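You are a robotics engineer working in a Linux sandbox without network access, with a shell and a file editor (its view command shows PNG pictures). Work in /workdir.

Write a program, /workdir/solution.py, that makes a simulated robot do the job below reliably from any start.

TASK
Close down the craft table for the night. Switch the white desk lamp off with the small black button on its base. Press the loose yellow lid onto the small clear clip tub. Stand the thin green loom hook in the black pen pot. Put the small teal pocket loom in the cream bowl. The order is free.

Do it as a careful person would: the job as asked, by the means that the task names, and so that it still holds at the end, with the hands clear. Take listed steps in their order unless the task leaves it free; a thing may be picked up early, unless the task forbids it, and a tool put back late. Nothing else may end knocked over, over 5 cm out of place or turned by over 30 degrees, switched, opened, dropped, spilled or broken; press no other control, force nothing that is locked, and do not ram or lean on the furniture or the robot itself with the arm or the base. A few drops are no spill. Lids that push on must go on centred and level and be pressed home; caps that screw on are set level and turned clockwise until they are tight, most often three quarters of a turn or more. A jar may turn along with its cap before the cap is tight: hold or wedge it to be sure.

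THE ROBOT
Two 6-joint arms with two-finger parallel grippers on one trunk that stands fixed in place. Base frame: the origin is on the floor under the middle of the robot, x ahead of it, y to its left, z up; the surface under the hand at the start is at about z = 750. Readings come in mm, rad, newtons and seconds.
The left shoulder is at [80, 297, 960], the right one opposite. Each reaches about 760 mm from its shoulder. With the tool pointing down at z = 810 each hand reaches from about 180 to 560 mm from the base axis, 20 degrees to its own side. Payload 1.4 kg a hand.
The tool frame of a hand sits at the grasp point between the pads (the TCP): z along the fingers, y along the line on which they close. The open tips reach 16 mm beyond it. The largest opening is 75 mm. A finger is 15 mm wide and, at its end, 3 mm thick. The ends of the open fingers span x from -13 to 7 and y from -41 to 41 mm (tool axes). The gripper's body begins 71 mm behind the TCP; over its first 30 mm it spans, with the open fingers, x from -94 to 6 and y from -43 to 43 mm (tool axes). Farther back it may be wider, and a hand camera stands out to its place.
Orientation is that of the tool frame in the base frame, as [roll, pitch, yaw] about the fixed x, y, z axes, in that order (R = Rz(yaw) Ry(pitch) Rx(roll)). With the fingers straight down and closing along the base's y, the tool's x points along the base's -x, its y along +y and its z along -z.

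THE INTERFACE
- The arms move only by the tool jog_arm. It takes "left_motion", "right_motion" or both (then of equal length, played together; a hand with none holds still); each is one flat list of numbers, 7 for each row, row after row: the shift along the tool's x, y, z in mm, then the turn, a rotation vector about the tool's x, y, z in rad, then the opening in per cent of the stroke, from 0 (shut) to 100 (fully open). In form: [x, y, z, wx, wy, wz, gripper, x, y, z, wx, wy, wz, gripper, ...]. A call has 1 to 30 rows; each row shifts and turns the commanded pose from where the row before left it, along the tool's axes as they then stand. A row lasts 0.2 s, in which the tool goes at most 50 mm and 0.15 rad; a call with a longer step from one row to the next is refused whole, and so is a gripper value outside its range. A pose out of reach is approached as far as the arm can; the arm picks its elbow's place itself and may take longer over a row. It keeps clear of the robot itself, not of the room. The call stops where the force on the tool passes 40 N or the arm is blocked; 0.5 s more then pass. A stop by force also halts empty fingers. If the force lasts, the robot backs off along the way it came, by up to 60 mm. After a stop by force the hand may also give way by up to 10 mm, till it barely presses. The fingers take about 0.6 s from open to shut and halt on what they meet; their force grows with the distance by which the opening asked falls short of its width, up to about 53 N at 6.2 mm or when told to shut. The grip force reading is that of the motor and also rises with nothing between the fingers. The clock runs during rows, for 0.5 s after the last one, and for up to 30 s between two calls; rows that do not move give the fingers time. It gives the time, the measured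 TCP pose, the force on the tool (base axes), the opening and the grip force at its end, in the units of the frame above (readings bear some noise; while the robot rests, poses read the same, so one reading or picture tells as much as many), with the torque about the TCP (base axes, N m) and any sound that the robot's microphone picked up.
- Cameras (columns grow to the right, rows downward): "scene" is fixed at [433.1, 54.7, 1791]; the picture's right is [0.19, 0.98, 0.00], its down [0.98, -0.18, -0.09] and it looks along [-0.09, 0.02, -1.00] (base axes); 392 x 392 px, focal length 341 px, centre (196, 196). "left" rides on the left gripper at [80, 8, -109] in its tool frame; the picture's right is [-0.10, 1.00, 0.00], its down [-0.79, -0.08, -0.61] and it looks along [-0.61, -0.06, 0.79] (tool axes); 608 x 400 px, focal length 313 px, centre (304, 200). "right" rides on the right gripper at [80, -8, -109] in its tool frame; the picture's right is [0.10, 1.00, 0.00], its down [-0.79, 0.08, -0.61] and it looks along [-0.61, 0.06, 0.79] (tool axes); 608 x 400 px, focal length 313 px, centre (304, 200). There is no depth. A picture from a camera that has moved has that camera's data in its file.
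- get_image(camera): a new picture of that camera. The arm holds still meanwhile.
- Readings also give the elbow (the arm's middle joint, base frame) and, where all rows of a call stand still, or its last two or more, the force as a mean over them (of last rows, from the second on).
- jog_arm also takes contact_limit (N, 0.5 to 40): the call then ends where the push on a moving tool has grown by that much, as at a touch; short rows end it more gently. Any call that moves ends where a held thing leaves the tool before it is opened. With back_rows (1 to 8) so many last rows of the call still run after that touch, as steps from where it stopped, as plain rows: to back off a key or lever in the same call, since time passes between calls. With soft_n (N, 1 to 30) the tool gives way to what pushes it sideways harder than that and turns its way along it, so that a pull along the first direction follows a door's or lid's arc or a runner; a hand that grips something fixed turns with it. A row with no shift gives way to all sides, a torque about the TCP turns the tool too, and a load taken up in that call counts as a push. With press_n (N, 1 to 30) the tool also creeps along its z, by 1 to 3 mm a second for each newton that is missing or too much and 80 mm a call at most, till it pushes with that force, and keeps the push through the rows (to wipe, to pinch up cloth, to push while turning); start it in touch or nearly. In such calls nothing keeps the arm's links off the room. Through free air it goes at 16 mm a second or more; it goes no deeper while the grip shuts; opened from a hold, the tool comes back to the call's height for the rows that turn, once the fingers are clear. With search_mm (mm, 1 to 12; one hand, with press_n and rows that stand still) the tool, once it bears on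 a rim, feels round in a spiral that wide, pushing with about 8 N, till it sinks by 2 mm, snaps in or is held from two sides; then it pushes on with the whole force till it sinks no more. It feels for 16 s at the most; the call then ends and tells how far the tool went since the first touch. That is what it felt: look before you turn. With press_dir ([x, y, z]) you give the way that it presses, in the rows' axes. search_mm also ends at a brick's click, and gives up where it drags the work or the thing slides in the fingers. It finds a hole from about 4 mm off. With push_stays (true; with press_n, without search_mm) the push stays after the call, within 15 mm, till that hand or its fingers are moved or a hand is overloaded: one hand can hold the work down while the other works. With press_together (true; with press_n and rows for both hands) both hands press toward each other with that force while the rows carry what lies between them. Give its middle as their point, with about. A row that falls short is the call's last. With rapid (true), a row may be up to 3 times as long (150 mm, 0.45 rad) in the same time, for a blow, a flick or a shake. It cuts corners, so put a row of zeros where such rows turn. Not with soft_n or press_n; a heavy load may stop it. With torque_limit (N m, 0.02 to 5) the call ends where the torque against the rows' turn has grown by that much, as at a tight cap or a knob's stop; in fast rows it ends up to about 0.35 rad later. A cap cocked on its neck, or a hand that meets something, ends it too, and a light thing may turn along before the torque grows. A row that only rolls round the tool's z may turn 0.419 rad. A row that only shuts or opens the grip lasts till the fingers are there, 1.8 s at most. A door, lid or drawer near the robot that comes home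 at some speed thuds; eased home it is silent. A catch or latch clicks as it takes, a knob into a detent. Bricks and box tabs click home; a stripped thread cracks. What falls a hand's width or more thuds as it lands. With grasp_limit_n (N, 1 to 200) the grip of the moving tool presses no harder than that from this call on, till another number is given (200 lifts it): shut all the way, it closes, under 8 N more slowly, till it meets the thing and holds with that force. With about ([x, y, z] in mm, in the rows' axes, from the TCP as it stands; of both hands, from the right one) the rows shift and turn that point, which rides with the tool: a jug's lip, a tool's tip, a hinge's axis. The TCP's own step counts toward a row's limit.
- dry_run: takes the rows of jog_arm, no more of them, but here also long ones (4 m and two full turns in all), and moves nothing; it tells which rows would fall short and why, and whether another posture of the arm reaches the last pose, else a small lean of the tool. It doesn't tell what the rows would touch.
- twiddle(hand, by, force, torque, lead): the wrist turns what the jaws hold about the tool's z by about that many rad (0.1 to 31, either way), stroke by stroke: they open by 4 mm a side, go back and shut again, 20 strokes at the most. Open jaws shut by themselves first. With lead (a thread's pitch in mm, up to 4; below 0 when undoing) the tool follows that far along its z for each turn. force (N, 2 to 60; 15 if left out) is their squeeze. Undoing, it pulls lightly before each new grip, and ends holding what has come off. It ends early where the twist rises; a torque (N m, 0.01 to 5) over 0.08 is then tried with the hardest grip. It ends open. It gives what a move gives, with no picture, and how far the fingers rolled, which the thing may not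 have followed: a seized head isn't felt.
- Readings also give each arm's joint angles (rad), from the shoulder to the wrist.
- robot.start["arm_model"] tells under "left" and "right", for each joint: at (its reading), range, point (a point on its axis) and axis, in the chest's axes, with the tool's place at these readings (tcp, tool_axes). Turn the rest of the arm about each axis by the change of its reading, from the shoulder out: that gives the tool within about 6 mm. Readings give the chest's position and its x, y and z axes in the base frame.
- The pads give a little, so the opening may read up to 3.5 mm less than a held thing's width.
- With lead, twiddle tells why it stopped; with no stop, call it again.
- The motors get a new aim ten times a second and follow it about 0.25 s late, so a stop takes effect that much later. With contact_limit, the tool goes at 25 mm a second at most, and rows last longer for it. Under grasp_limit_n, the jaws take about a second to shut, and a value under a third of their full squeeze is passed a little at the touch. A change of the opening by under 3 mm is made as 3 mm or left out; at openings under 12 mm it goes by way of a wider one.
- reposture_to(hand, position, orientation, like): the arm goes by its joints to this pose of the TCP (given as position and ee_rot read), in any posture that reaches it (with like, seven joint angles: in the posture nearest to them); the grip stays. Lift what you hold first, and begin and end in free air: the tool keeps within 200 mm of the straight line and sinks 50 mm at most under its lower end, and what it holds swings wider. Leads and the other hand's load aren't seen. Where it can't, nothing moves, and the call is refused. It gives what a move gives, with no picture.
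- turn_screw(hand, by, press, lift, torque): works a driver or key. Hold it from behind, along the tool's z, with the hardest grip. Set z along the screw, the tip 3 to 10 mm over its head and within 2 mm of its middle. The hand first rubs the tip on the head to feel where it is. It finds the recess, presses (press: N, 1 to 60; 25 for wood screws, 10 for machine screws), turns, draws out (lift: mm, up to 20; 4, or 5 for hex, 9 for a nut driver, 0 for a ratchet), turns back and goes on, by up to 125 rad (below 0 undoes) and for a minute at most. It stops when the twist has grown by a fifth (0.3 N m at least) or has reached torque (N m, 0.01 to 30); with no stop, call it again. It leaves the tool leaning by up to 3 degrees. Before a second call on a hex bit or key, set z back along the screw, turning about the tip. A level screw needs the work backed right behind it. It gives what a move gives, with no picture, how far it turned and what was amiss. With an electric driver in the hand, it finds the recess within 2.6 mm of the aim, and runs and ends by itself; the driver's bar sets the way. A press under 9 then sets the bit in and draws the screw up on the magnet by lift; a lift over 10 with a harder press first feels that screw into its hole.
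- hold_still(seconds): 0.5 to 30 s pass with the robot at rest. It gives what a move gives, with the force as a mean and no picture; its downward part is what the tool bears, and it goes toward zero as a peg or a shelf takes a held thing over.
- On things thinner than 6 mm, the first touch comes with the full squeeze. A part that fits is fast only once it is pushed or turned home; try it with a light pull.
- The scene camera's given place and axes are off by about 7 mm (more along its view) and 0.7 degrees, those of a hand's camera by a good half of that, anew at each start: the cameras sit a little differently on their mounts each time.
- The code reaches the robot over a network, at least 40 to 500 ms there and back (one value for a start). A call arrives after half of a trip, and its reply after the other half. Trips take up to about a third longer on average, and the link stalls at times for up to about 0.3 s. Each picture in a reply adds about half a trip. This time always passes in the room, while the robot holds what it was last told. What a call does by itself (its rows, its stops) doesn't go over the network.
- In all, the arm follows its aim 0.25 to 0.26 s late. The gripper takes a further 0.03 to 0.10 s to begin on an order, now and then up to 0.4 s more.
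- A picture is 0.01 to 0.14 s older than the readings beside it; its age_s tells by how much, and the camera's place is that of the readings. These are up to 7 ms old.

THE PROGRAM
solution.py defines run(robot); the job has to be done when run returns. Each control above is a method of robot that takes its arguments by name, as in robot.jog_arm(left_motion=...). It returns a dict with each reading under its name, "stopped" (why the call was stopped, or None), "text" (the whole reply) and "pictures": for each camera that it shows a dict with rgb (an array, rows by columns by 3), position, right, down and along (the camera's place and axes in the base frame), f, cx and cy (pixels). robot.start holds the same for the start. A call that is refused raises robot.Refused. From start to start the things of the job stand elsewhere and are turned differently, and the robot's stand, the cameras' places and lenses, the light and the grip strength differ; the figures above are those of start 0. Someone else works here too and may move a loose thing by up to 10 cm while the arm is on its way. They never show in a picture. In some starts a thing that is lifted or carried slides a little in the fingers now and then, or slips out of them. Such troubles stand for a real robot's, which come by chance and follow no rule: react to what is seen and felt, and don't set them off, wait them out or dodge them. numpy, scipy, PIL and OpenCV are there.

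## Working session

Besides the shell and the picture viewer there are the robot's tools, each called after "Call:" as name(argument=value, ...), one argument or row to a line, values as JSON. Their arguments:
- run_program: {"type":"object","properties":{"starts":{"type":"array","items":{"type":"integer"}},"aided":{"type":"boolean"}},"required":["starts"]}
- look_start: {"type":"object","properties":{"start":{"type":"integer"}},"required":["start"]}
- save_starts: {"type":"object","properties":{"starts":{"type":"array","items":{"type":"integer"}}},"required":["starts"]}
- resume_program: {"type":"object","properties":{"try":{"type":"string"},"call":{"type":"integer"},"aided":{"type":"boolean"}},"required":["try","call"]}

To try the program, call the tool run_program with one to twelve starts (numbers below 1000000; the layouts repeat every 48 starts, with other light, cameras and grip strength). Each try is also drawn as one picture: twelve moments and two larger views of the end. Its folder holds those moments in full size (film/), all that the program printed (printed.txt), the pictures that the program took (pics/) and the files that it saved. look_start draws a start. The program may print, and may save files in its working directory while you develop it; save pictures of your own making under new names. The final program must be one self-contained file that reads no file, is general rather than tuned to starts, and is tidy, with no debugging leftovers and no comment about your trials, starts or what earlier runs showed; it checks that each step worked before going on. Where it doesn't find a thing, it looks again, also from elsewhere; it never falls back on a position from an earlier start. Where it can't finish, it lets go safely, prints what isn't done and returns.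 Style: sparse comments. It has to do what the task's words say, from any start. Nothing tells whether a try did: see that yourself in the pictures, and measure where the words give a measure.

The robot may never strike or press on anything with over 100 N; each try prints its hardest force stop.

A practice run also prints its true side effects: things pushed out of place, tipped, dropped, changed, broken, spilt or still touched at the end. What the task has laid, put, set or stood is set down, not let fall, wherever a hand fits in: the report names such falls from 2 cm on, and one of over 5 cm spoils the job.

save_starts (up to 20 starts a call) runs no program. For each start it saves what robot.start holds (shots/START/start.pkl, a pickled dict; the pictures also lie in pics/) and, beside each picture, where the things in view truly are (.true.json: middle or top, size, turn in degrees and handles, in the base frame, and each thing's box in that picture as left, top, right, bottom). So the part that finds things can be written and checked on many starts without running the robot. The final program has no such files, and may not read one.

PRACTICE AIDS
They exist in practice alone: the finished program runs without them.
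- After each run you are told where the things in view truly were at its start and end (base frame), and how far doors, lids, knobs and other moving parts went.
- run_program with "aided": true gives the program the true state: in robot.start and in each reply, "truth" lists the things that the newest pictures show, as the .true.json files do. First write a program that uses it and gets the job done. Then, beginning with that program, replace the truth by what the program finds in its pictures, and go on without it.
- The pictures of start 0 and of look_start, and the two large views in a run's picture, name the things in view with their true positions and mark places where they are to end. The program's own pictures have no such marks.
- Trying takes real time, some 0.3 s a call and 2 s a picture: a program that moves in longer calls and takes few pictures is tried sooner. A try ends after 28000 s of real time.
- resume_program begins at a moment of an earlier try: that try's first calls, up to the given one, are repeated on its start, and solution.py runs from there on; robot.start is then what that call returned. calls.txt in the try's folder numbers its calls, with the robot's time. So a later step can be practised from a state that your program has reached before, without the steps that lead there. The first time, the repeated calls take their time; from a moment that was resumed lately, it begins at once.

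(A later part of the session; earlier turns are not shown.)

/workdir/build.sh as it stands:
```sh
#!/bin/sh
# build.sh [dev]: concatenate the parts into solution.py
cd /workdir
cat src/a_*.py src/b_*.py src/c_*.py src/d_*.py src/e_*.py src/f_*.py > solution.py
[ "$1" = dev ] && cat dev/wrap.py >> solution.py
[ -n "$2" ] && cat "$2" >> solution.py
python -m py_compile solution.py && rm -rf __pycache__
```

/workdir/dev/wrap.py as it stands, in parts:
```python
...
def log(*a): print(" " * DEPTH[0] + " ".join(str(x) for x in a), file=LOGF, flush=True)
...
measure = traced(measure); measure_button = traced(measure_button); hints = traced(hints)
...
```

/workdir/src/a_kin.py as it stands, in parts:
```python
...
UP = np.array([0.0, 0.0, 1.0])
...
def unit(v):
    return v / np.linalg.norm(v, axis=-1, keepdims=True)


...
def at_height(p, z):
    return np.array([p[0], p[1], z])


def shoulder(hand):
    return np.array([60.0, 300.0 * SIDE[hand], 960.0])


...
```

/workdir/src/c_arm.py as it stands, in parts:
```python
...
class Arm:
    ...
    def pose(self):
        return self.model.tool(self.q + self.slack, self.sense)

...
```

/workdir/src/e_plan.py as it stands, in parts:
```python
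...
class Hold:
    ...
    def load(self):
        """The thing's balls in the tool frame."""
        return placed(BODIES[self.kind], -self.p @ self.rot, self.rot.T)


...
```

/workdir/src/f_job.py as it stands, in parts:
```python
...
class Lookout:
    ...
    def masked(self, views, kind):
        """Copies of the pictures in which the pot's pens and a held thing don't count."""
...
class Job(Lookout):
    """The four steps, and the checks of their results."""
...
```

```bash
cd /workdir && cat src/b_calib.py
```

```text
# ---------------------------------------------------------------- calibration

FINGER_TIP = np.array([5.3, 39.5, 16.0])
CORNERS = np.array([c for c in itertools.product((-1.0, 0, 1), repeat=3) if any(c)])
CORNERS = 1.1 * unit(CORNERS)


class ArmModel:
    """Where a hand and its camera truly are for given joint readings."""

    # joint zeros, sag, play, base shift, base lean, camera shift, camera turn
    SIGMA = np.r_[[3 * DEG] * 6, [0.4 * DEG] * 3, [0.08 * DEG] * 6, [15.0] * 3, [0.5 * DEG] * 2,
                  [5.0] * 3, [0.5 * DEG] * 3]
    USUAL = np.r_[[0.0] * 6, 0.25, 0.15, 0.5, 0.1, [0.02] * 5, [0.0] * 11] * DEG

    def __init__(self, hand, start):
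        self.hand = hand
        rot = Rotation.from_euler("xyz", start[hand + "_ee_rot"]).as_matrix()
        place, axes = camera_pose(start["pictures"][hand])
        self.mount = rot.T @ (place - start[hand + "_position"]), rot.T @ axes
        self.theta = self.USUAL.copy()
        self.tips = []

    @staticmethod
    def bend(q, sense, theta):
        return theta[..., :6] + (theta[..., 6:9] * burden(q)) @ np.eye(6)[1:4] - theta[..., 9:15] * sense

    def base(self, theta):
        return shoulder(self.hand) + theta[..., 15:18], turn(0, theta[..., 18]) @ turn(1, theta[..., 19])

    def frames(self, q, sense=0.0, theta=None):
        theta = self.theta if theta is None else theta
        origin, lean = self.base(theta)
        return [(origin + apply(lean, p - shoulder(self.hand)), lean @ rot)
                for p, rot in links(self.hand, q + self.bend(q, sense, theta))]

    def tool(self, q, sense=0.0, theta=None):
        return self.frames(q, sense, theta)[-1]

    def eye(self, theta=None):
        """The camera's place and axes in the tool frame."""
        theta = self.theta if theta is None else theta
        twist = turn(0, theta[..., 23]) @ turn(1, theta[..., 24]) @ turn(2, theta[..., 25])
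        return self.mount[0] + theta[..., 20:23], twist @ self.mount[1]

    def camera(self, q, sense=0.0, theta=None):
        (p, rot), (place, axes) = self.tool(q, sense, theta), self.eye(theta)
        return p + apply(rot, place), rot @ axes

    def joints(self, p, rot, sense=0.0):
        """The readings at which the tool truly has this pose."""
        origin, lean = self.base(self.theta)
        true = inverse(self.hand, shoulder(self.hand) + (p - origin) @ lean, lean.T @ rot)
        return true - self.bend(true - self.theta[:6], sense, self.theta)

    def tip_misfit(self, theta):
        place, axes = self.eye(theta)
        out = [np.zeros(theta.shape[:-1] + (0,))]
        for tip, ray in self.tips:
            seen = apply(np.swapaxes(axes, -1, -2), tip - place)
            out.append((seen[..., :2] / seen[..., 2:] - ray[:2]) / 0.0015)
        return np.concatenate(out, axis=-1)


def camera_pose(picture):
    axes = np.array([picture["right"], picture["down"], picture["along"]]).T
    return np.array(picture["position"], float), Rotation.from_matrix(axes).as_matrix()


class View:
    """One picture with the pose of its camera."""

    def __init__(self, picture, hand=None, q=None, sense=None):
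        self.rgb, self.hand, self.q, self.sense = picture["rgb"], hand, q, sense
        self.f, self.centre = picture["f"], np.array([picture["cx"], picture["cy"]]) - 0.5
        self.place, self.axes = camera_pose(picture)
        self.size = self.rgb.shape[1::-1]
        self.free = np.ones(self.rgb.shape[:2], np.uint8)
        self.slack = np.zeros(6)
        self.ties = 0

    def project(self, points):
        local = (points - self.place) @ self.axes
        return local[..., :2] / np.maximum(local[..., 2:], 1.0) * self.f + self.centre

    def local_rays(self, pixels):
        flat = (pixels - self.centre) / self.f
        return np.concatenate([flat, np.ones_like(flat[..., :1])], axis=-1)

    def rays(self, pixels):
        return self.local_rays(pixels) @ self.axes.T

    def on_plane(self, pixels, z):
        rays = self.rays(pixels)
        return self.place + rays * (z - self.place[2]) / np.minimum(rays[..., 2:], -0.02)

    def sees(self, points):
        return sample(self.free, self.project(points)) > 0.5

    def hide(self, points, grow):
        hull = cv2.convexHull(np.clip(self.project(points), -5000, 5000).astype(np.int32))
        cv2.fillConvexPoly(self.free, hull, 0)
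        cv2.polylines(self.free, [hull], True, 0, 2 * grow)

    def hide_balls(self, balls):
        for ball in balls:
            depth = (ball[:3] - self.place) @ self.axes[:, 2]
            if depth > 1.5 * ball[3]:
                self.hide(ball[:3] + ball[3] * CORNERS, 3)

    def from_above(self, image, box, step, z=TABLE):
        """The image laid onto a level plane (columns along x, rows along y), and where it counts."""
        x0, y0, x1, y1 = box
        size = int((x1 - x0) / step), int((y1 - y0) / step)
        lens = np.array([[self.f, 0, self.centre[0]], [0, self.f, self.centre[1]], [0, 0, 1]])
        warp = lens @ self.axes.T @ np.c_[np.eye(3)[:, :2] * step, [x0, y0, z] - self.place]
        flags = cv2.INTER_LINEAR | cv2.WARP_INVERSE_MAP
        flat = cv2.warpPerspective(image, warp, size, flags=flags, borderMode=cv2.BORDER_REPLICATE)
        valid = cv2.warpPerspective(self.free, warp, size, flags=cv2.WARP_INVERSE_MAP) > 0
        depth = warp[2, 0] * np.arange(size[0]) + warp[2, 1] * np.arange(size[1])[:, None] + warp[2, 2]
        return flat, valid & (depth > 20), depth

    def grain(self, box):
        """Band-passed top view of the bare table."""
        soft = blur(self.rgb, 2.0)
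        colour = soft / (soft.sum(axis=2, keepdims=True) + 30)
        usual = np.median(colour[::6, ::6][self.free[::6, ::6] > 0], axis=0)
        dark = soft.sum(axis=2) < 0.3 * np.median(soft.sum(axis=2)[self.free > 0])
        tinted = ((norm(colour - usual) > 0.04) | dark).astype(np.float32)
        gray = np.log(blur(self.rgb.mean(axis=2), np.clip(130 / (self.place[2] - TABLE), 0.3, 1.2)) + 10)
        flat, valid, depth = self.from_above(np.dstack([gray, tinted]), box, 1.0)
        band = blur(flat[..., 0], 1.2) - blur(flat[..., 0], 5.0)
        bad = ~valid | (flat[..., 1] > 0.5) | (np.abs(band) > 0.055) | (depth > 480)
        good = cv2.dilate(bad.astype(np.uint8), np.ones((9, 9), np.uint8)) == 0
        return band * good, good


def blur(image, sigma):
    return cv2.GaussianBlur(image.astype(np.float32), (0, 0), float(sigma))


def sample(image, pixels):
    """Bilinear values at pixels; 0 outside the image."""
    at = np.nan_to_num(np.clip(pixels, -9, 9999)).reshape(1, -1, 2).astype(np.float32)
    parts = [cv2.remap(np.asarray(image, np.float32), at[:, i:i + 30000], None, cv2.INTER_LINEAR)[0]
             for i in range(0, at.shape[1], 30000)]
    return np.concatenate(parts).reshape(pixels.shape[:-1] + image.shape[2:])


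def vertex(a, b, c):
    """Offset of the top of a parabola through three values."""
    return 0.5 * (a - c) / np.minimum(a - 2 * b + c, -1e-9)


def match_grain(first, second, reach, half=20):
    """Pairs of places at which two top views show the same patch of table."""
    (a, good_a), (b, good_b) = first, second
    cover = cv2.blur((good_a & good_b).astype(np.float32), (2 * half, 2 * half))
    edge = half + reach
    spots = np.argwhere(cover[edge:-edge:12, edge:-edge:12] > 0.8) * 12 + edge
    pairs = []
    for y, x in spots[np.linspace(0, len(spots) - 1, min(len(spots), 70)).astype(int)]:
        window = b[y - edge:y + edge + 1, x - edge:x + edge + 1]
        fit = cv2.matchTemplate(window, a[y - half:y + half + 1, x - half:x + half + 1], cv2.TM_CCORR_NORMED)
        j, i = np.unravel_index(fit[1:-1, 1:-1].argmax(), (2 * reach - 1,) * 2)
        if fit[j + 1, i + 1] > 0.33 and fit[j + 1, i + 1] >= fit[j:j + 3, i:i + 3].max():
            dx, dy = i + vertex(*fit[j + 1, i:i + 3]), j + vertex(*fit[j:j + 3, i + 1])
            pairs.append([x, y, x + dx + 1 - reach, y + dy + 1 - reach])
    if len(pairs) < 10:
        return None
    pairs = np.array(pairs, np.float32)
    warp, agree = cv2.estimateAffine2D(pairs[:, :2].copy(), pairs[:, 2:].copy(), ransacReprojThreshold=1.5)
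    if warp is None or agree.sum() < 9 or np.abs(warp[:, :2] - np.eye(2)).max() > 0.2:
        return None
    pairs = pairs[agree[:, 0] > 0]
    return pairs if norm(np.ptp(pairs[:, :2], axis=0)) > 55 else None


def find_tip(gray, guess):
    """Pixel of the end of a finger that points up in the picture."""
    x0, y0 = int(guess[0]) - 28, int(guess[1]) - 32
    big = cv2.resize(gray[y0:y0 + 72, x0:x0 + 56], None, fx=4, fy=4, interpolation=cv2.INTER_CUBIC)
    dark, lit = np.percentile(big[-40:], 15), np.median(big[:60])
    for _ in range(2):
        count, labels = cv2.connectedComponents((big < (dark + lit) / 2).astype(np.uint8))
        if count < 2:
            return None
        ys, xs = np.nonzero(labels == 1 + np.bincount(labels[-1], minlength=count)[1:].argmax())
        top = ys.min()
        x = int(xs[ys < top + 8].mean())
        if not (16 <= top < 250 and 12 <= x < 212):
            return None
        dark, lit = big[top + 16:top + 28, x - 6:x + 6].mean(), np.median(big[top - 16:top - 8, x - 12:x + 12])
    cap = xs[ys < top + 10]
    if lit < 1.3 * dark or not 16 < np.ptp(cap) < 48:
        return None
    top = np.mean([ys[xs == int(cap.mean()) + d].min() for d in range(-3, 4)])
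    return np.array([x0 + (cap.mean() + 0.5) / 4, y0 + top / 4]) - 0.5


class Survey:
    """All hand pictures, tied together by the table's grain, and the arm models that fit them."""

    SLACK = 0.1 * DEG
    BOX = np.array([140, -700, 900, 700])

    def __init__(self, start):
        self.models = {hand: ArmModel(hand, start) for hand in HANDS}
        self.views, self.ties = [], []
        self.grid = np.array([[x, y, TABLE] for x in range(150, 900, 20) for y in range(-690, 700, 20)])

    def footprint(self, view):
        return view.sees(self.grid) & ((self.grid - view.place) @ view.axes[:, 2] < 480)

    def add(self, view):
        view.cover = self.footprint(view)
        self.views.append(view)
        if self.tie(len(self.views) - 1):
            self.adjust()

    def tie(self, i):
        view = self.views[i]
        if view.cover.sum() < 12:
            return False
        seen = self.grid[view.cover, :2]
        box = np.r_[seen.min(axis=0) - 70, seen.max(axis=0) + 70]
        own, found = view.grain(box), False
        done = {a + b - i for a, b, _, _ in self.ties if i in (a, b)} | {i}
        for hand, wanted in ((view.hand, 4), (OTHER[view.hand], 2)):
            shared = [((v.cover & view.cover).sum(), j) for j, v in enumerate(self.views)
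                      if v.hand == hand and j not in done]
            known = sum({self.views[a].hand, self.views[b].hand} == {hand, view.hand} for a, b, _, _ in self.ties)
            for cells, j in sorted(shared, reverse=True)[:wanted]:
                other = self.views[j]
                pairs = match_grain(own, other.grain(box), 14 if known > 8 else 48) if cells >= 12 else None
                if pairs is not None:
                    a, b = (np.c_[pairs[:, k:k + 2] + box[:2], np.full(len(pairs), TABLE)] for k in (0, 2))
                    self.ties.append((i, j, view.local_rays(view.project(a)), other.local_rays(other.project(b))))
                    view.ties, other.ties, found = view.ties + 1, other.ties + 1, True
        return found

    def retie(self):
        """Match everything anew, now that the pictures are nearly in place."""
        for i, view in enumerate(self.views):
            view.cover = self.footprint(view)
            kept = [tie for tie in self.ties if tie[0] != i]
            for _, j, _, _ in (tie for tie in self.ties if tie[0] == i):
                view.ties, self.views[j].ties = view.ties - 1, self.views[j].ties - 1
            self.ties = kept
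            self.tie(i)
        self.adjust()

    def find_fingers(self, hand):
        """Pin the camera to the open fingers, which stand still in all its pictures."""
        model, views = self.models[hand], [v for v in self.views if v.hand == hand]
        gray = np.percentile([v.rgb.mean(axis=2) for v in views], 60, axis=0).astype(np.float32)
        place, axes = model.eye()
        model.tips = []
        for tip in FINGER_TIP * [1, -1, 1], FINGER_TIP:
            local = (tip - place) @ axes
            pixel = find_tip(gray, local[:2] / local[2] * views[0].f + views[0].centre)
            if pixel is not None:
                model.tips.append((tip, views[0].local_rays(pixel)))

    def place_views(self):
        """Set the camera poses; give their derivatives by model terms and joint slack."""
        terms = len(ArmModel.SIGMA)
        slope = np.zeros((6 * len(self.views), 2 * terms + 6 * len(self.views)))
        nudge = 1e-3 * np.r_[np.zeros((1, terms + 6)), np.diag(np.r_[ArmModel.SIGMA, [self.SLACK] * 6])]
        for i, view in enumerate(self.views):
            model, first = self.models[view.hand], HANDS.index(view.hand) * terms
            place, axes = model.camera(view.q + view.slack + nudge[:, terms:], view.sense, model.theta + nudge[:, :terms])
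            view.place, view.axes = place[0], axes[0]
            change = 1e3 * np.hstack([place[1:] - place[0], log_rot(axes[1:] @ axes[0].T)]).T
            slope[6 * i:6 * i + 6, first:first + terms] = change[:, :terms]
            slope[6 * i:6 * i + 6, 2 * terms + 6 * i:2 * terms + 6 * i + 6] = change[:, terms:]
        return slope

    def tie_terms(self, i, j, rays_a, rays_b):
        """Misfit of matched rays on the table and its derivative by both camera poses."""
        spots, slopes, heights = [], [], []
        for view, rays in (self.views[i], rays_a), (self.views[j], rays_b):
            rays, height = rays @ view.axes.T, view.place[2] - TABLE
            arm = rays * (-height / rays[:, 2:])
            drop = np.eye(3)[:2] - (arm[:, :2] / arm[:, 2:])[:, :, None] * UP
            spots.append(view.place[:2] + arm[:, :2])
            slopes.append(np.concatenate([drop, np.cross(arm[:, None], drop)], axis=2))
            heights.append(height)
        misfit, slope = spots[0] - spots[1], np.concatenate([slopes[0], -slopes[1]], axis=2)
        slope[:, :, [2, 8]] -= misfit[:, :, None] / sum(heights)
        sigma = 0.0014 * sum(heights)
        return misfit / sigma, slope / sigma

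    def adjust(self):
        terms, models = len(ArmModel.SIGMA), [self.models[hand] for hand in HANDS]
        for sweep in range(8):
            slope = self.place_views()
            normal, pull = np.zeros((len(slope),) * 2), np.zeros(len(slope))
            for i, j, rays_a, rays_b in self.ties:
                misfit, change = self.tie_terms(i, j, rays_a, rays_b)
                weight = 1 / (1 + (misfit ** 2).sum(axis=1) / (1 + 100 * 0.3 ** sweep))
                rows = np.r_[6 * i:6 * i + 6, 6 * j:6 * j + 6]
                weighted = (change * weight[:, None, None]).reshape(-1, 12).T
                normal[np.ix_(rows, rows)] += weighted @ change.reshape(-1, 12)
                pull[rows] += weighted @ misfit.ravel()
            state = np.concatenate([(m.theta - m.USUAL) / m.SIGMA for m in models]
                                   + [v.slack / self.SLACK for v in self.views])
            normal, pull = slope.T @ normal @ slope + np.eye(len(state)), slope.T @ pull + state
            for k, model in enumerate(models):
                misfit = model.tip_misfit(model.theta + 1e-3 * np.r_[np.zeros((1, terms)), np.diag(model.SIGMA)])
                change, own = 1e3 * (misfit[1:] - misfit[0]), slice(k * terms, (k + 1) * terms)
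                normal[own, own] += change @ change.T
                pull[own] += change @ misfit[0]
            step = np.linalg.solve(normal, pull)
            for k, model in enumerate(models):
                model.theta = model.theta - step[k * terms:(k + 1) * terms] * model.SIGMA
            for view, part in zip(self.views, step[2 * terms:].reshape(-1, 6)):
                view.slack = view.slack - part * self.SLACK
        self.place_views()
```

```bash
cd /workdir && cat >> dev/wrap.py <<'EOF'
_see = Job.see_hold
def see_hold(self, arm, hold, view):
    r = _see(self, arm, hold, view); tr = {t["name"]: np.array(t.get("centre", [0, 0, 0])) for t in getattr(view, "truth", [])}
    if hold.kind == "lid" and "lid" in tr and "clip tub" in tr:
        here, axes = arm.pose(); out = unit(at_height(here - shoulder(arm.hand), 0)); B = np.array([out, np.cross(UP, out), UP])
        lid = here + axes @ (-hold.p @ hold.rot) + [0, 0, 4.75]; tub = at_height(self.where["tub"], 765)
        t3 = measure(self.masked([view], "tub"), "tub", self.where["tub"])
        log("CENT z%.0f" % here[2], "err", B @ (tr["lid"] - tr["clip tub"] - lid + tub), "lid", B @ (tr["lid"] - lid), "tub", B @ (tr["clip tub"] - tub), "now", t3 is not None and B[:2, :2] @ (t3[:2] - tub[:2]))
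    return r
Job.see_hold = see_hold
EOF
./build.sh dev; python - <<'EOF'
import json
d=json.load(open('/workdir/shots/0/'+[f for f in __import__('os').listdir('/workdir/shots/0') if 'true' in f][0])) if any('true' in f for f in __import__('os').listdir('/workdir/shots/0')) else None
print(str(d)[:500])
EOF
```

```text
None
```

Call:
run_program(
  starts=[50,78,51,60,67,75],
  aided=true,
)

```text
start 50: the program ran to its end; ended at 328 s after 167 calls; force stops 0; side effects: none; picture: runs/030_start50/film.png
truly, at the start (base frame, mm): desk lamp switch middle [770.0, 134.0, 772.0], slid to -0.0 (shut 0.0, open 2.0); clip tub middle [477.0, 178.0, 765.0], turned -171.0 degrees; spare loom hook middle [355.0, 303.0, 753.0], turned -95.0 degrees; pen pot top [341.0, 30.0, 754.0], turned 90.0 degrees; pocket loom middle [358.0, 128.0, 761.0], turned -53.0 degrees; sorting bowl top [382.0, -152.0, 757.0], turned -18.0 degrees; pen middle [316.0, 16.0, 825.0], turned 26.0 degrees; pencil middle [313.0, 46.0, 839.0], turned -29.0 degrees; pencil middle [369.0, 15.0, 839.0], turned 153.0 degrees; marker pen middle [339.0, 13.0, 821.0], turned -163.0 degrees; pen middle [342.0, 58.0, 825.0], turned -88.0 degrees; pen middle [365.0, 46.0, 825.0], turned -150.0 degrees; pen pot middle [341.0, 30.0, 799.0], turned 90.0 degrees; sorting bowl middle [382.0, -152.0, 769.0], turned -18.0 degrees; lid middle [590.0, 200.0, 755.0], turned -90.0 degrees
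truly, at the end (base frame, mm): desk lamp switch middle [770.0, 134.0, 772.0], slid to -0.0 (shut 0.0, open 2.0); clip tub middle [478.0, 177.0, 765.0], turned -171.0 degrees; spare loom hook middle [344.0, 29.0, 806.0], turned 118.0 degrees; pen pot top [341.0, 30.0, 754.0], turned 90.0 degrees; pocket loom middle [384.0, -155.0, 775.0], turned -45.0 degrees; sorting bowl top [382.0, -153.0, 757.0], turned -18.0 degrees; sorting bowl middle [382.0, -153.0, 769.0], turned -18.0 degrees; kitchen scale middle [350.0, -600.0, 759.0], turned -90.0 degrees; pencil middle [313.0, 46.0, 839.0], turned -29.0 degrees; pen middle [342.0, 58.0, 825.0], turned -88.0 degrees; lid middle [478.0, 177.0, 778.0], turned -131.0 degrees; kitchen scale tare button middle [264.0, -655.0, 769.0], slid to -0.0 (shut 0.0, open 2.0); pen middle [365.0, 46.0, 825.0], turned -150.0 degrees; pen middle [316.0, 16.0, 825.0], turned 26.0 degrees; pencil middle [369.0, 15.0, 839.0], turned 153.0 degrees; marker pen middle [339.0, 13.0, 821.0], turned -163.0 degrees
truly, parts that move: desk lamp switch slides from 0 (shut) to 2 (open) mm: -0 at the start, -0 to 0.9 on the way, -0 at the end; band drawer slides from 0 (shut) to 280 (open) mm: 0 at the start, 0 to 0 on the way, 0 at the end; kitchen scale tare button slides from 0 (shut) to 2 (open) mm: -0 at the start, -0 to -0 on the way, -0 at the end
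All done.

start 78: the program ran to its end; ended at 411 s after 270 calls; force stops 0; side effects: none; picture: runs/030_start78/film.png
truly, at the start (base frame, mm): desk lamp switch middle [720.0, 134.0, 772.0], slid to -0.0 (shut 0.0, open 2.0); clip tub middle [468.0, 314.0, 765.0], turned 133.0 degrees; spare loom hook middle [239.0, 208.0, 753.0], turned -148.0 degrees; pen pot top [286.0, 75.0, 754.0], turned 2.0 degrees; pocket loom middle [340.0, -40.0, 761.0], turned 31.0 degrees; sorting bowl top [465.0, -133.0, 757.0], turned -6.0 degrees; pencil middle [301.0, 103.0, 839.0], turned -117.0 degrees; pen middle [272.0, 99.0, 825.0], turned -62.0 degrees; pen middle [314.0, 75.0, 825.0], turned -176.0 degrees; marker pen middle [269.0, 77.0, 821.0], turned 109.0 degrees; pencil middle [272.0, 47.0, 839.0], turned 64.0 degrees; pen middle [302.0, 51.0, 825.0], turned 122.0 degrees; pen pot middle [286.0, 75.0, 799.0], turned 2.0 degrees; kitchen scale middle [300.0, -600.0, 759.0], turned -90.0 degrees; lid middle [540.0, 200.0, 755.0], turned -90.0 degrees; loose blue loom band middle [444.0, -571.0, 751.0]
truly, at the end (base frame, mm): desk lamp switch middle [720.0, 134.0, 772.0], slid to -0.0 (shut 0.0, open 2.0); spare loom hook middle [307.0, 67.0, 815.0], turned 157.0 degrees; pen pot top [286.0, 75.0, 754.0], turned 2.0 degrees; pocket loom middle [466.0, -133.0, 776.0], turned 17.0 degrees; sorting bowl top [465.0, -133.0, 757.0], turned -6.0 degrees; pencil middle [301.0, 103.0, 839.0], turned -117.0 degrees; pen middle [272.0, 99.0, 825.0], turned -62.0 degrees; lid middle [478.0, 314.0, 778.0], turned -71.0 degrees; marker pen middle [269.0, 77.0, 821.0], turned 109.0 degrees; kitchen scale middle [300.0, -600.0, 759.0], turned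 -90.0 degrees; pen middle [314.0, 76.0, 825.0], turned -173.0 degrees; pencil middle [272.0, 47.0, 839.0], turned 64.0 degrees; pen pot middle [286.0, 75.0, 799.0], turned 2.0 degrees; pen middle [302.0, 51.0, 825.0], turned 122.0 degrees; loom hook middle [538.0, -392.0, 753.0], turned 48.0 degrees; sorting bowl middle [465.0, -133.0, 769.0], turned -6.0 degrees
truly, parts that move: desk lamp switch slides from 0 (shut) to 2 (open) mm: -0 at the start, -0 to 1.3 on the way, -0 at the end
Setback: the lid cannot be brought to its place as it is held.
All done.

start 51: the program ran to its end; ended at 393 s after 206 calls; force stops 0; side effects: none; picture: runs/030_start51/film.png
truly, at the start (base frame, mm): desk lamp switch middle [720.0, 33.0, 772.0], slid to -0.0 (shut 0.0, open 2.0); clip tub middle [330.0, 194.0, 765.0], turned 122.0 degrees; spare loom hook middle [206.0, 19.0, 753.0], turned 91.0 degrees; pen pot top [326.0, 14.0, 754.0], turned -135.0 degrees; pocket loom middle [458.0, 22.0, 761.0], turned -9.0 degrees; sorting bowl top [249.0, -147.0, 757.0], turned -148.0 degrees; pencil middle [317.0, 45.0, 839.0], turned -73.0 degrees; pencil middle [335.0, -17.0, 839.0], turned 106.0 degrees; pen middle [305.0, -5.0, 825.0], turned 47.0 degrees; pen middle [298.0, 20.0, 825.0], turned -15.0 degrees; pen middle [353.0, 6.0, 825.0], turned 161.0 degrees; marker pen middle [339.0, 24.0, 821.0], turned -28.0 degrees; sorting bowl middle [249.0, -147.0, 769.0], turned -148.0 degrees; C-clip middle [324.0, 182.0, 755.0], turned -172.0 degrees; C-clip middle [317.0, 194.0, 755.0], turned -64.0 degrees; C-clip middle [337.0, 183.0, 755.0], turned 3.0 degrees
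truly, at the end (base frame, mm): desk lamp switch middle [720.0, 33.0, 772.0], slid to -0.0 (shut 0.0, open 2.0); spare loom hook middle [326.0, 28.0, 810.0], turned -118.0 degrees; pocket loom middle [249.0, -146.0, 776.0], turned 60.0 degrees; sorting bowl top [249.0, -147.0, 757.0], turned -148.0 degrees; lid middle [329.0, 194.0, 778.0], turned -93.0 degrees; sorting bowl middle [249.0, -147.0, 769.0], turned -148.0 degrees; pencil middle [317.0, 45.0, 839.0], turned -73.0 degrees; pen middle [298.0, 20.0, 825.0], turned -15.0 degrees; pencil middle [335.0, -17.0, 839.0], turned 106.0 degrees; marker pen middle [339.0, 24.0, 821.0], turned -28.0 degrees; pen middle [305.0, -5.0, 825.0], turned 47.0 degrees; loom hook middle [538.0, -492.0, 753.0], turned 48.0 degrees; pen middle [353.0, 6.0, 825.0], turned 161.0 degrees; pen pot middle [326.0, 14.0, 799.0], turned -135.0 degrees; kitchen scale middle [300.0, -700.0, 759.0], turned -90.0 degrees
truly, parts that move: desk lamp switch slides from 0 (shut) to 2 (open) mm: -0 at the start, -0 to 0.5 on the way, -0 at the end
All done.

start 60: the program ran to its end; ended at 430 s after 214 calls; force stops 0; side effects: none; picture: runs/030_start60/film.png
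truly, at the start (base frame, mm): desk lamp switch middle [720.0, 84.0, 772.0], slid to -0.0 (shut 0.0, open 2.0); clip tub middle [417.0, 111.0, 765.0], turned -38.0 degrees; spare loom hook middle [369.0, 189.0, 753.0], turned 180.0 degrees; pen pot top [291.0, 60.0, 754.0], turned 12.0 degrees; pocket loom middle [384.0, 34.0, 761.0], turned 177.0 degrees; sorting bowl top [413.0, -107.0, 757.0], turned 38.0 degrees; pencil middle [281.0, 30.0, 839.0], turned 74.0 degrees; pen middle [311.0, 39.0, 825.0], turned 132.0 degrees; pencil middle [301.0, 90.0, 839.0], turned -107.0 degrees; pen middle [273.0, 82.0, 825.0], turned -52.0 degrees; pen middle [319.0, 65.0, 825.0], turned -166.0 degrees; marker pen middle [274.0, 59.0, 821.0], turned 118.0 degrees; sorting bowl middle [413.0, -107.0, 769.0], turned 38.0 degrees; pen pot middle [291.0, 60.0, 799.0], turned 12.0 degrees; lid middle [540.0, 150.0, 755.0], turned -90.0 degrees; peg loom middle [660.0, -283.0, 761.0], turned 81.0 degrees
truly, at the end (base frame, mm): desk lamp switch middle [720.0, 84.0, 772.0], slid to -0.0 (shut 0.0, open 2.0); clip tub middle [418.0, 110.0, 765.0], turned -38.0 degrees; spare loom hook middle [313.0, 55.0, 815.0], turned 173.0 degrees; pen pot top [291.0, 60.0, 754.0], turned 12.0 degrees; pocket loom middle [413.0, -108.0, 776.0], turned -30.0 degrees; sorting bowl top [413.0, -107.0, 757.0], turned 37.0 degrees; pencil middle [301.0, 90.0, 839.0], turned -107.0 degrees; pen middle [273.0, 82.0, 825.0], turned -52.0 degrees; pen middle [319.0, 66.0, 825.0], turned -159.0 degrees; marker pen middle [274.0, 59.0, 821.0], turned 118.0 degrees; pen pot middle [291.0, 60.0, 799.0], turned 12.0 degrees; pencil middle [281.0, 30.0, 839.0], turned 74.0 degrees; pen middle [311.0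, 39.0, 825.0], turned 132.0 degrees; lid middle [418.0, 110.0, 778.0], turned -156.0 degrees; kitchen scale middle [300.0, -650.0, 759.0], turned -90.0 degrees; sorting bowl middle [413.0, -107.0, 769.0], turned 37.0 degrees
truly, parts that move: desk lamp switch slides from 0 (shut) to 2 (open) mm: -0 at the start, -0 to 0.9 on the way, -0 at the end
All done.

start 67: the program ran to its end; ended at 349 s after 191 calls; force stops 0; side effects: desk lamp tipped; desk lamp was pushed out of place; picture: runs/030_start67/film.png
truly, at the start (base frame, mm): desk lamp switch middle [770.0, -17.0, 772.0], slid to -0.0 (shut 0.0, open 2.0); clip tub middle [471.0, 21.0, 765.0], turned -135.0 degrees; spare loom hook middle [315.0, 170.0, 753.0], turned -1.0 degrees; pen pot top [240.0, -72.0, 754.0], turned 93.0 degrees; pocket loom middle [375.0, -166.0, 761.0], turned 83.0 degrees; sorting bowl top [362.0, -341.0, 757.0], turned 94.0 degrees; pencil middle [269.0, -86.0, 839.0], turned 156.0 degrees; pen middle [239.0, -44.0, 825.0], turned -85.0 degrees; pen middle [216.0, -87.0, 825.0], turned 29.0 degrees; marker pen middle [239.0, -89.0, 821.0], turned -160.0 degrees; pen middle [263.0, -55.0, 825.0], turned -147.0 degrees; pencil middle [211.0, -58.0, 839.0], turned -26.0 degrees; pen pot middle [240.0, -72.0, 799.0], turned 93.0 degrees; sorting bowl middle [362.0, -341.0, 769.0], turned 94.0 degrees; lid middle [590.0, 50.0, 755.0], turned -90.0 degrees
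truly, at the end (base frame, mm): clip tub middle [472.0, 20.0, 765.0], turned -135.0 degrees; spare loom hook middle [248.0, -51.0, 815.0], turned -106.0 degrees; pen pot top [240.0, -72.0, 754.0], turned 93.0 degrees; pocket loom middle [364.0, -342.0, 776.0], turned -15.0 degrees; sorting bowl top [362.0, -341.0, 757.0], turned 93.0 degrees; sorting bowl middle [362.0, -341.0, 769.0], turned 93.0 degrees; pencil middle [269.0, -86.0, 839.0], turned 156.0 degrees; pen middle [216.0, -87.0, 825.0], turned 29.0 degrees; marker pen middle [239.0, -89.0, 821.0], turned -160.0 degrees; pencil middle [211.0, -58.0, 839.0], turned -26.0 degrees; pen middle [263.0, -55.0, 825.0], turned -147.0 degrees; pen pot middle [240.0, -72.0, 799.0], turned 93.0 degrees; pen middle [238.0, -44.0, 825.0], turned -77.0 degrees; loom hook middle [588.0, -542.0, 753.0], turned 48.0 degrees
truly, parts that move: desk lamp switch slides from 0 (shut) to 2 (open) mm: -0 at the start, -0 to 1.2 on the way, -0 at the end; band drawer slides from 0 (shut) to 280 (open) mm: 0 at the start, 0 to 0 on the way, 0 at the end
Setback: a pose is out of reach.
All done.

start 75: the program ran to its end; ended at 526 s after 233 calls; force stops 0; side effects: none; picture: runs/030_start75/film.png
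truly, at the start (base frame, mm): desk lamp switch middle [770.0, 183.0, 772.0], slid to -0.0 (shut 0.0, open 2.0); clip tub middle [488.0, 369.0, 765.0], turned -146.0 degrees; spare loom hook middle [286.0, 207.0, 753.0], turned -76.0 degrees; pen pot top [276.0, 3.0, 754.0], turned -160.0 degrees; pocket loom middle [396.0, 26.0, 761.0], turned 138.0 degrees; sorting bowl top [377.0, -137.0, 757.0], turned 112.0 degrees; pencil middle [271.0, -29.0, 839.0], turned 81.0 degrees; pen middle [249.0, -6.0, 825.0], turned 22.0 degrees; pencil middle [281.0, 34.0, 839.0], turned -97.0 degrees; pen middle [297.0, -16.0, 825.0], turned 136.0 degrees; pen middle [253.0, 20.0, 825.0], turned -40.0 degrees; marker pen middle [292.0, 7.0, 821.0], turned -53.0 degrees; pen pot middle [276.0, 3.0, 799.0], turned -160.0 degrees; sorting bowl middle [377.0, -137.0, 769.0], turned 112.0 degrees; lid middle [590.0, 250.0, 755.0], turned -90.0 degrees
truly, at the end (base frame, mm): spare loom hook middle [277.0, -2.0, 806.0], turned 166.0 degrees; pen pot top [276.0, 3.0, 754.0], turned -160.0 degrees; pocket loom middle [378.0, -138.0, 776.0], turned 164.0 degrees; sorting bowl top [378.0, -137.0, 757.0], turned 111.0 degrees; kitchen scale middle [350.0, -550.0, 759.0], turned -90.0 degrees; kitchen scale tare button middle [264.0, -605.0, 769.0], slid to -0.0 (shut 0.0, open 2.0); lid middle [495.0, 373.0, 778.0], turned -66.0 degrees; sorting bowl middle [378.0, -137.0, 769.0], turned 111.0 degrees; pencil middle [281.0, 34.0, 839.0], turned -97.0 degrees; pencil middle [271.0, -29.0, 839.0], turned 81.0 degrees; pen middle [253.0, 20.0, 825.0], turned -40.0 degrees; pen middle [297.0, -16.0, 825.0], turned 136.0 degrees; pen middle [249.0, -6.0, 825.0], turned 22.0 degrees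; marker pen middle [293.0, 8.0, 822.0], turned -88.0 degrees; pen pot middle [276.0, 3.0, 799.0], turned -160.0 degrees; loom hook middle [588.0, -342.0, 753.0], turned 48.0 degrees
truly, parts that move: desk lamp switch slides from 0 (shut) to 2 (open) mm: -0 at the start, -0 to 0.6 on the way, -0 at the end; band drawer slides from 0 (shut) to 280 (open) mm: 0 at the start, 0 to 0 on the way, 0 at the end; kitchen scale tare button slides from 0 (shut) to 2 (open) mm: -0 at the start, -0 to -0 on the way, -0 at the end
Setback: the loom has been moved.
All done.
```

View /workdir/runs/030_start67/film.png

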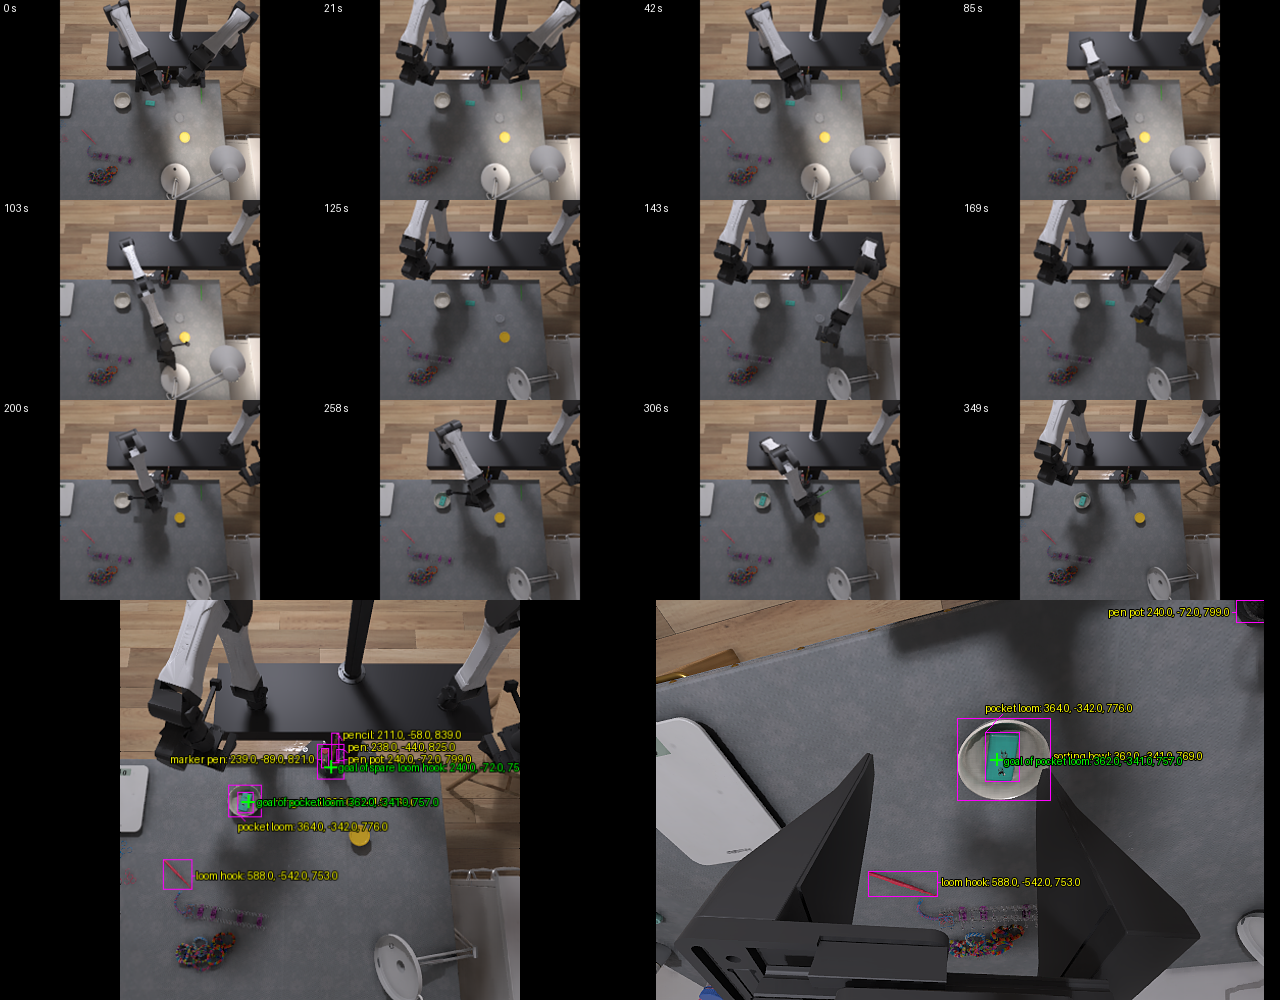

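```bash
cd /workdir && awk '/^switch_off/,/^close_tub/' runs/030_start67/log.txt | cut -c1-180 | head -70
```

```text
switch_off() #32
 find(lamp) #32
  inspect(lamp, [826.93  -8.18]) #32
   look(lamp, [826.93  -8.18], []) #32
    mv#33 r t85 [711.7 -90.3 876.4] F [-8.4 -2.8  0.3] o75.0 g0 lag [  3  18 -12 -13   3  -6]
    pic 16 right ties 5 slack [-0.3  0.1  0.  -0.   0.   0.5]
    => [view] 16.7s
   measure([view], lamp, [826.93  -8.18]) #34
    => [774.96 -13.6    0.08] 0.1s
   => True 16.7s
 poke([774.96 -13.6  775.  ], [lamp]) #34
  => [right, [761.32 -15.23 783.17], R(z=[ 0.93  0.11 -0.34]), [ 0.   -2.98 15.7 ]] 0.0s
 mv#35 r t92 [726.2 -46.4 851.6] F [0.9 0.7 2. ] o0.0 g43 lag [ -1  15   6 -10   6   1]
 mv#36 r t94 [709.4 -18.7 815.7] F [ 2.2 -0.3  2.3] o0.0 g43 lag [ 2 16  4 -5  5  3]
 pic 17 right ties 0 slack [0. 0. 0. 0. 0. 0.]
 measure_button(view, [774.96 -13.6    0.08]) #37
  => [774.84 -10.98   0.08] 0.0s
 mv#38 r t96 [761.   -9.3 798.6] F [-5.9 -2.5  2.6] o0.0 g43 lag [-6 20 -4  8 -9 -3]
 settle(right, [761.21 -12.61 793.17], R(z=[ 0.93  0.11 -0.34]), 1.50) #38
  mv#39 r t97 [760.9 -12.6 790. ] F [-7.1 -2.5  2.3] o0.0 g43 lag [-5 11  2 -3 -6  0]
  mv#40 r t98 [758.9 -14.3 787.5] F [11.5  5.8 -4.7] o0.0 g43 lag [ -3 -10 -15   5   0  -9]
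  mv#41 r t100 [763.7 -10.5 800.5] F [1.1 0.3 0.2] o0.0 g43 lag [ -3  12  12 -20  -6  -3]
  mv#42 r t101 [760.3 -13.8 790.3] F [ 6.4  2.7 -3.4] o0.0 g44 lag [ -3 -13  -1  -2   6   2]
  mv#43 r t102 [760.7 -12.5 790.4] F [-5.3 -2.1  2.4] o0.0 g43 lag [ 1 13 -8  8  3 -6]
  mv#44 r t103 [761.2 -13.4 791.4] F [ 2.3  1.2 -2.1] o0.0 g43 lag [ -1 -23   8  -9  -4  -1]
 lower(right, [761.21 -12.61 784.67], R(z=[ 0.93  0.11 -0.34])) #44
  mv#45 r t104 [762.1 -11.2 794.8] F [-12.7  -4.2   5.5] o0.0 g44 lag [ 1 16 -9  3  6  4]
  mv#46 r t105 [759.6 -13.9 785.5] F [-1.8 -0.8 -2.2] o0.0 g43 lag [  0 -23   2   6   5  -1]
  mv#47 r t106 [763.9 -10.9 795.2] F [ 4.8  1.8 -1. ] o0.0 g43 lag [ -1  12  10 -10  -6  -9]
  mv#48 r t107 [758.8 -14.6 783.7] F [-3.2 -2.  -1.1] o0.0 g44 lag [ -2 -23   1   1  -5  -6]
  => -0.99 3.5s
 settle(right, [762.87 -11.23 793.17], R(z=[ 0.93  0.11 -0.34]), 1.50) #48
  mv#49 r t108 [764.3 -12.3 796. ] F [ 2.5  1.1 -2.3] o0.0 g43 lag [  2   0  27 -22  -2   3]
  mv#50 r t109 [762.6 -11.8 794.1] F [-7.  -2.6  1.3] o0.0 g44 lag [  1 -15   2  -9  -2   0]
 lower(right, [762.87 -11.23 784.67], R(z=[ 0.93  0.11 -0.34])) #50
  mv#51 r t110 [763.6 -10.4 795.5] F [-4.3 -2.2  1.7] o0.0 g44 lag [  1  19  -7   5  -3 -10]
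  mv#52 r t112 [763.6 -11.3 795. ] F [ 5.8  2.  -2.4] o0.0 g42 lag [  1 -18  18 -11   0  -4]
  mv#53 r t112 [763.2 -10.7 794.9] F [ 6.5  2.4 -3. ] o0.0 g43 lag [ -1 -17  19  -7  -5   6]
  mv#54 r t114 [761.3 -11.5 788.6] F [-0.4 -0.8 -0.2] o0.0 g43 lag [-1 16  4  3  0 -1]
  mv#55 r t115 [762.8 -12.9 782.1] F [-8.  -2.6  5.2] o0.0 g42 lag [ -2  -4  34 -27  -7  -7]
  => -2.60 4.4s
 press(right, [ 0.   -2.98 15.7 ], arr(14,), click, 767.00) #55
  mv#56 r t116 [762.4 -12.2 781.7] F [-3.7 -1.2  3.4] o0.0 g43 lag [-2  8  9  6 -4 -5]
  mv#57 r t116 [762.4 -11.7 781.9] F [-2.6 -0.6  2.7] o0.0 g43 lag [ -3  12   0  18  -7 -10] >> None ['heard: click']
  mv#58 r t117 [762.  -10.  781.6] F [-7.4 -2.7  5.1] o0.0 g43 lag [ -4  -7  36 -23  -3  -7]
  => True 3.0s
 TROUBLE a pose is out of reach
recover() #58
 draw_back() #58
  set_grip(right, 10.00) #58
   mv#59 r t118 [762.6  -8.6 785.3] F [-6.1 -3.3  2. ] o9.9 g0 lag [ -3  -3  29  -9   5 -21] >> None ['heard: click']
  mv#60 r t120 [749.3   1.4 816.1] F [ 2.2  1.6 -4.3] o9.9 g0 lag [-14 -28 -17 -29  28  -8] >> None ['heard: click']
lamp_is_off() #60
 survey_scene() #60
  park_both() #60
   mv#61 r t125 [ 239.  -350.6  971.6] F [-0.7  1.4 -0.7] o9.9 g0 lag [-10   0   0   7  -8 -12]
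  => view 7.1s
 FIT [[0.49 0.51 0.54 0.6 ], [0.48 0.81 0.98 1.  ], 192]
 => True 7.1s
close_tub() #62
```

```bash
cd /workdir && grep -H CENT runs/030*/log.txt | sed 's/runs.030_start//; s/.log.txt: */ /' | cut -c1-130; python dev/lidp.py 030 | cut -c1-150
```

```text
50 CENT z842 err [-2.1 -1.7 -0.4] lid [ 8.2 -5.4 -0.4] tub [10.4 -3.7  0. ] now [2.2 1.5]
50 CENT z811 err [-0.8 -0.2  0.1] lid [ 7.5 -5.3  0.1] tub [ 8.3 -5.1  0. ] now False
51 CENT z843 err [0.8 0.  0. ] lid [-7.2 -3.   0. ] tub [-8. -3.  0.] now [0.1 0.1]
51 CENT z813 err [ 0.7 -0.   0.4] lid [-7.5 -3.2  0.4] tub [-8.1 -3.1  0. ] now False
60 CENT z842 err [ 0.1 -1.5  0.6] lid [-2.4 -2.9  0.6] tub [-2.4 -1.4  0. ] now [0.5 0.5]
60 CENT z812 err [ 0.4 -1.1  1.5] lid [-2.6 -2.8  1.5] tub [-3.  -1.7  0. ] now False
67 CENT z849 err [-0.1 -0.4  0.2] lid [-1.4 -5.6  0.2] tub [-1.3 -5.2  0. ] now [-0.2  0. ]
67 CENT z814 err [0.7 0.1 0.7] lid [-0.4 -5.2  0.7] tub [-1.1 -5.3  0. ] now [-0.3 -0.1]
75 CENT z845 err [-1.4 -0.8 -0.5] lid [-16.8   1.   -0.5] tub [-15.4   1.9   0. ] now [0.9 0.5]
75 CENT z813 err [-0.3 -0.5 -0.8] lid [-16.6   1.   -0.8] tub [-16.3   1.4   0. ] now [-0.  -0.1]
75 CENT z846 err [-3.8 -0.7  0. ] lid [-17.    1.3   0. ] tub [-13.2   2.    0. ] now [3.6 0.7]
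75 CENT z813 err [ 0.2 -0.5 -0.5] lid [-16.6   0.8  -0.5] tub [-16.8   1.3   0. ] now [-0.1  0.1]
75 CENT z845 err [-3.6 -2.  -0.6] lid [-17.1   0.8  -0.6] tub [-13.5   2.8   0. ] now [2.8 0.8]
75 CENT z813 err [ 0.  -1.  -0.7] lid [-16.2   1.   -0.7] tub [-16.3   2.    0. ] now [0.1 0. ]
78 CENT z903 err [ 0.9 -0.8 -0.4] lid [-12.6  13.7  -0.4] tub [-13.5  14.6   0. ] now [-0.5 -0.4]
78 CENT z814 err [ 0.  -0.1 -0.3] lid [-12.9  14.9  -0.3] tub [-13.  15.   0.] now [0.4 0.1]
78 CENT z901 err [-0.5 -1.2 -0.3] lid [-11.6  13.6  -0.3] tub [-11.1  14.9   0. ] now [ 1.4 -0.5]
78 CENT z814 err [ 0.  -1.7 -0.7] lid [-12.3  13.8  -0.7] tub [-12.3  15.5   0. ] now False
78 CENT z902 err [-1.4 -1.5 -1.3] lid [-11.7  14.1  -1.3] tub [-10.3  15.5   0. ] now [2.  0.2]
78 CENT z815 err [ 0.6 -0.8 -0. ] lid [-11.8  14.5  -0. ] tub [-12.4  15.3   0. ] now False
78 CENT z904 err [-1.7 -1.4 -0.8] lid [-12.   14.   -0.8] tub [-10.3  15.4   0. ] now [2.5 0.4]
78 CENT z814 err [-0.2 -1.   0.2] lid [-13.   13.9   0.2] tub [-12.9  14.9   0. ] now False
78 CENT z852 err [ 1.8 -0.  -0.3] lid [-11.5  14.6  -0.3] tub [-13.3  14.6   0. ] now [0.7 0.4]
78 CENT z813 err [3.  0.4 0.2] lid [-10.9  14.6   0.2] tub [-13.9  14.3   0. ] now [-0.4 -0.3]
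030_start50 lid [-1.6  0.  17.1] tilt 20
   goal 469 186 aim -1.2,0.3 h -0.9 | -1.6,0.8,6.5 -1.8,-0.1,4.6 -0.9,-0.2,4.1 || P -2.9,0.5,-5.1 0.1,-2.1,-0.8 n5 True
030_start51 lid [-2.2  0.  17.4] tilt 20
   goal 337 195 aim -1.1,0.4 h 0.7 | -1.5,0.1,6.5 1.0,0.0,4.9 -2.0,1.1,1.1 || P -2.6,0.1,0.0 -1.8,-0.4,0.0 n4 True
030_start60 lid [-1.9  0.  17.3] tilt 20
   goal 420 113 aim -1.1,0.6 h -0.4 | -0.5,0.4,8.1 -1.4,0.8,4.6 -0.5,0.6,-0.2 || P -0.6,0.7,-2.7 0.5,-0.2,-0.8 n4 True
030_start67 lid [-3.4  0.  17.7] tilt 36
   goal 472 27 aim -1.0,0.7 h 0.9 | -0.8,0.3,7.6 -0.6,1.3,4.7 -0.3,0.6,1.7 || P -0.3,0.3,-1.2 1.6,-0.5,0.8 n5 True
030_start75 lid [-3.8  0.  16.9] tilt 28
   goal 501 369 aim -1.2,-0.2 h 5.2 | -1.2,-1.2,6.5 0.7,-0.3,6.1 1.1,0.2,5.4
   goal 504 370 aim -2.6,-0.4 h 4.5 | -3.2,-1.0,6.4 -0.8,-0.0,5.5 -0.2,0.7,5.3
   goal 507 372 aim 0.4,0.1 h 1.1 | 0.5,-0.1,6.4 1.9,-0.1,5.6 2.0,0.9,5.7 || P -1.6,0.6,-1.4 0.9,1.4,0.6 n4 True
030_start78 lid [-1.5  0.  18.1] tilt 36
   goal 479 299 aim -1.2,0.0 h 4.8 | -2.7,0.0,6.3 2.1,0.0,5.5 2.1,0.3,5.2
   goal 482 299 aim -2.6,0.0 h 5.6 | -5.6,0.6,8.2 -0.2,0.5,6.7 0.6,-0.0,6.2
   goal 484 299 aim 0.4,0.0 h 5.7 | 1.7,0.7,9.6 0.8,0.4,6.5 1.7,-0.2,6.1
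   goal 486 300 aim -1.2,0.0 h 0.9 | -1.8,-0.9,7.5 -2.0,-0.6,2.8 0.6,0.5,1.1 || P 0.7,-0.4,-0.6 1.9,0.4,0.1 n5 True
```

```bash
cd /workdir && grep -n -B12 -A6 TROUBLE runs/030_start78/log.txt | cut -c1-170 | head -40; echo; grep -n -B14 -A3 TROUBLE runs/030_start75/log.txt | cut -c1-170 | head -30
```

```text
285-  measure([view], tub, [484.31 298.67   0.  ]) #139
286-   => [486.83 299.08   0.  ] 0.1s
287-  CENT z904 err [-1.7 -1.4 -0.8] lid [-12.   14.   -0.8] tub [-10.3  15.4   0. ] now [2.5 0.4]
288-  measure([view], tub, [484.31 298.67   0.  ]) #139
289-   => [486.83 299.08   0.  ] 0.1s
290-  => [[486.69 299.1  791.53], R(z=[ 0.44 -0.01 -0.9 ])] 5.0s
291- mv#140 l t211 [484.9 300.2 813.7] F [-5.8 -0.1  1.4] o64.2 g26 lag [  2   7   0 -21  -1   0]
292- pic 28 left ties 6 slack [ 0.7 -0.4  0.7  0.1 -0.4  0.2]
293- see_hold(left, Hold(lid [-0.1  0.  18.2] tilt 26), view) #141
294-  => 6.37 0.0s
295- measure([view], tub, [486.83 299.08   0.  ]) #141
296- CENT z814 err [-0.2 -1.   0.2] lid [-13.   13.9   0.2] tub [-12.9  14.9   0. ] now False
297: TROUBLE the lid cannot be brought to its place as it is held
298-recover() #141
299- put_back() #141
300-  mv#142 l t214 [486.6 299.5 854.6] F [-1.  -0.2 -2.9] o63.9 g24 lag [  2 -14   0   1   0  -3]
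301-  set_down(left, Hold(lid [ 0.   0.3 24.6] tilt 24), [549.34 182.79 750.  ], R(z=[0. 0. 1.])) #142
302-   mv#143 l t216 [449.1 227.1 833.2] F [-0.3  1.2  1.1] o63.9 g25 lag [ 5  7 11  0  3  3]
303-   mv#144 l t218 [552.5 152.1 856.1] F [-5.6  1.9 -0.3] o63.9 g25 lag [  3  13 -11 -15  -9  -4]

300-     mv#136 r t275 [399.1   9.9 853.7] F [-5.4 -5.2 -0.1] o75.0 g0 lag [ 4 11 -4 -9  3  1]
301-     pic 28 right ties 6 slack [-0.5  0.2  0.1  0.7  0.8 -0.5]
302-     => [view] 4.9s
303-    measure([view], loom, [414.37  25.81]) #137
304-     => [415.58  25.68  -0.72] 0.0s
305-    => True 4.9s
306-  fetch(loom, arr(24, 3)) #137
307-   => [right, Hold(loom [-1.1  0.  17.1] tilt 10), 0, None] 2.9s
308-  pick(right, Hold(loom [-1.1  0.  17.1] tilt 10), 0) #137
309-   mv#138 r t284 [400.3  16.9 861.2] F [-3.3 -2.8 -1. ] o55.9 g0 lag [-6  5  3 -3  4  5]
310-   mv#139 r t286 [407.3  31.6 833.8] F [-5.4 -5.5  0.3] o55.9 g0 lag [ 3 11 -4  0  2  7]
311-   pic 29 right ties 6 slack [-0.1  0.1  0.2  0.  -0.7 -0.5]
312-   measure([view], loom, [415.58  25.68  -0.72], [415.58  25.68  -0.72]) #140
313-    => [402.02  85.26  -0.8 ] 0.1s
314:   TROUBLE the loom has been moved
315:  TROUBLE the loom has been moved
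316: TROUBLE the loom has been moved
317-recover() #140
318- draw_back() #140
319-loom_is_stowed() #140
```

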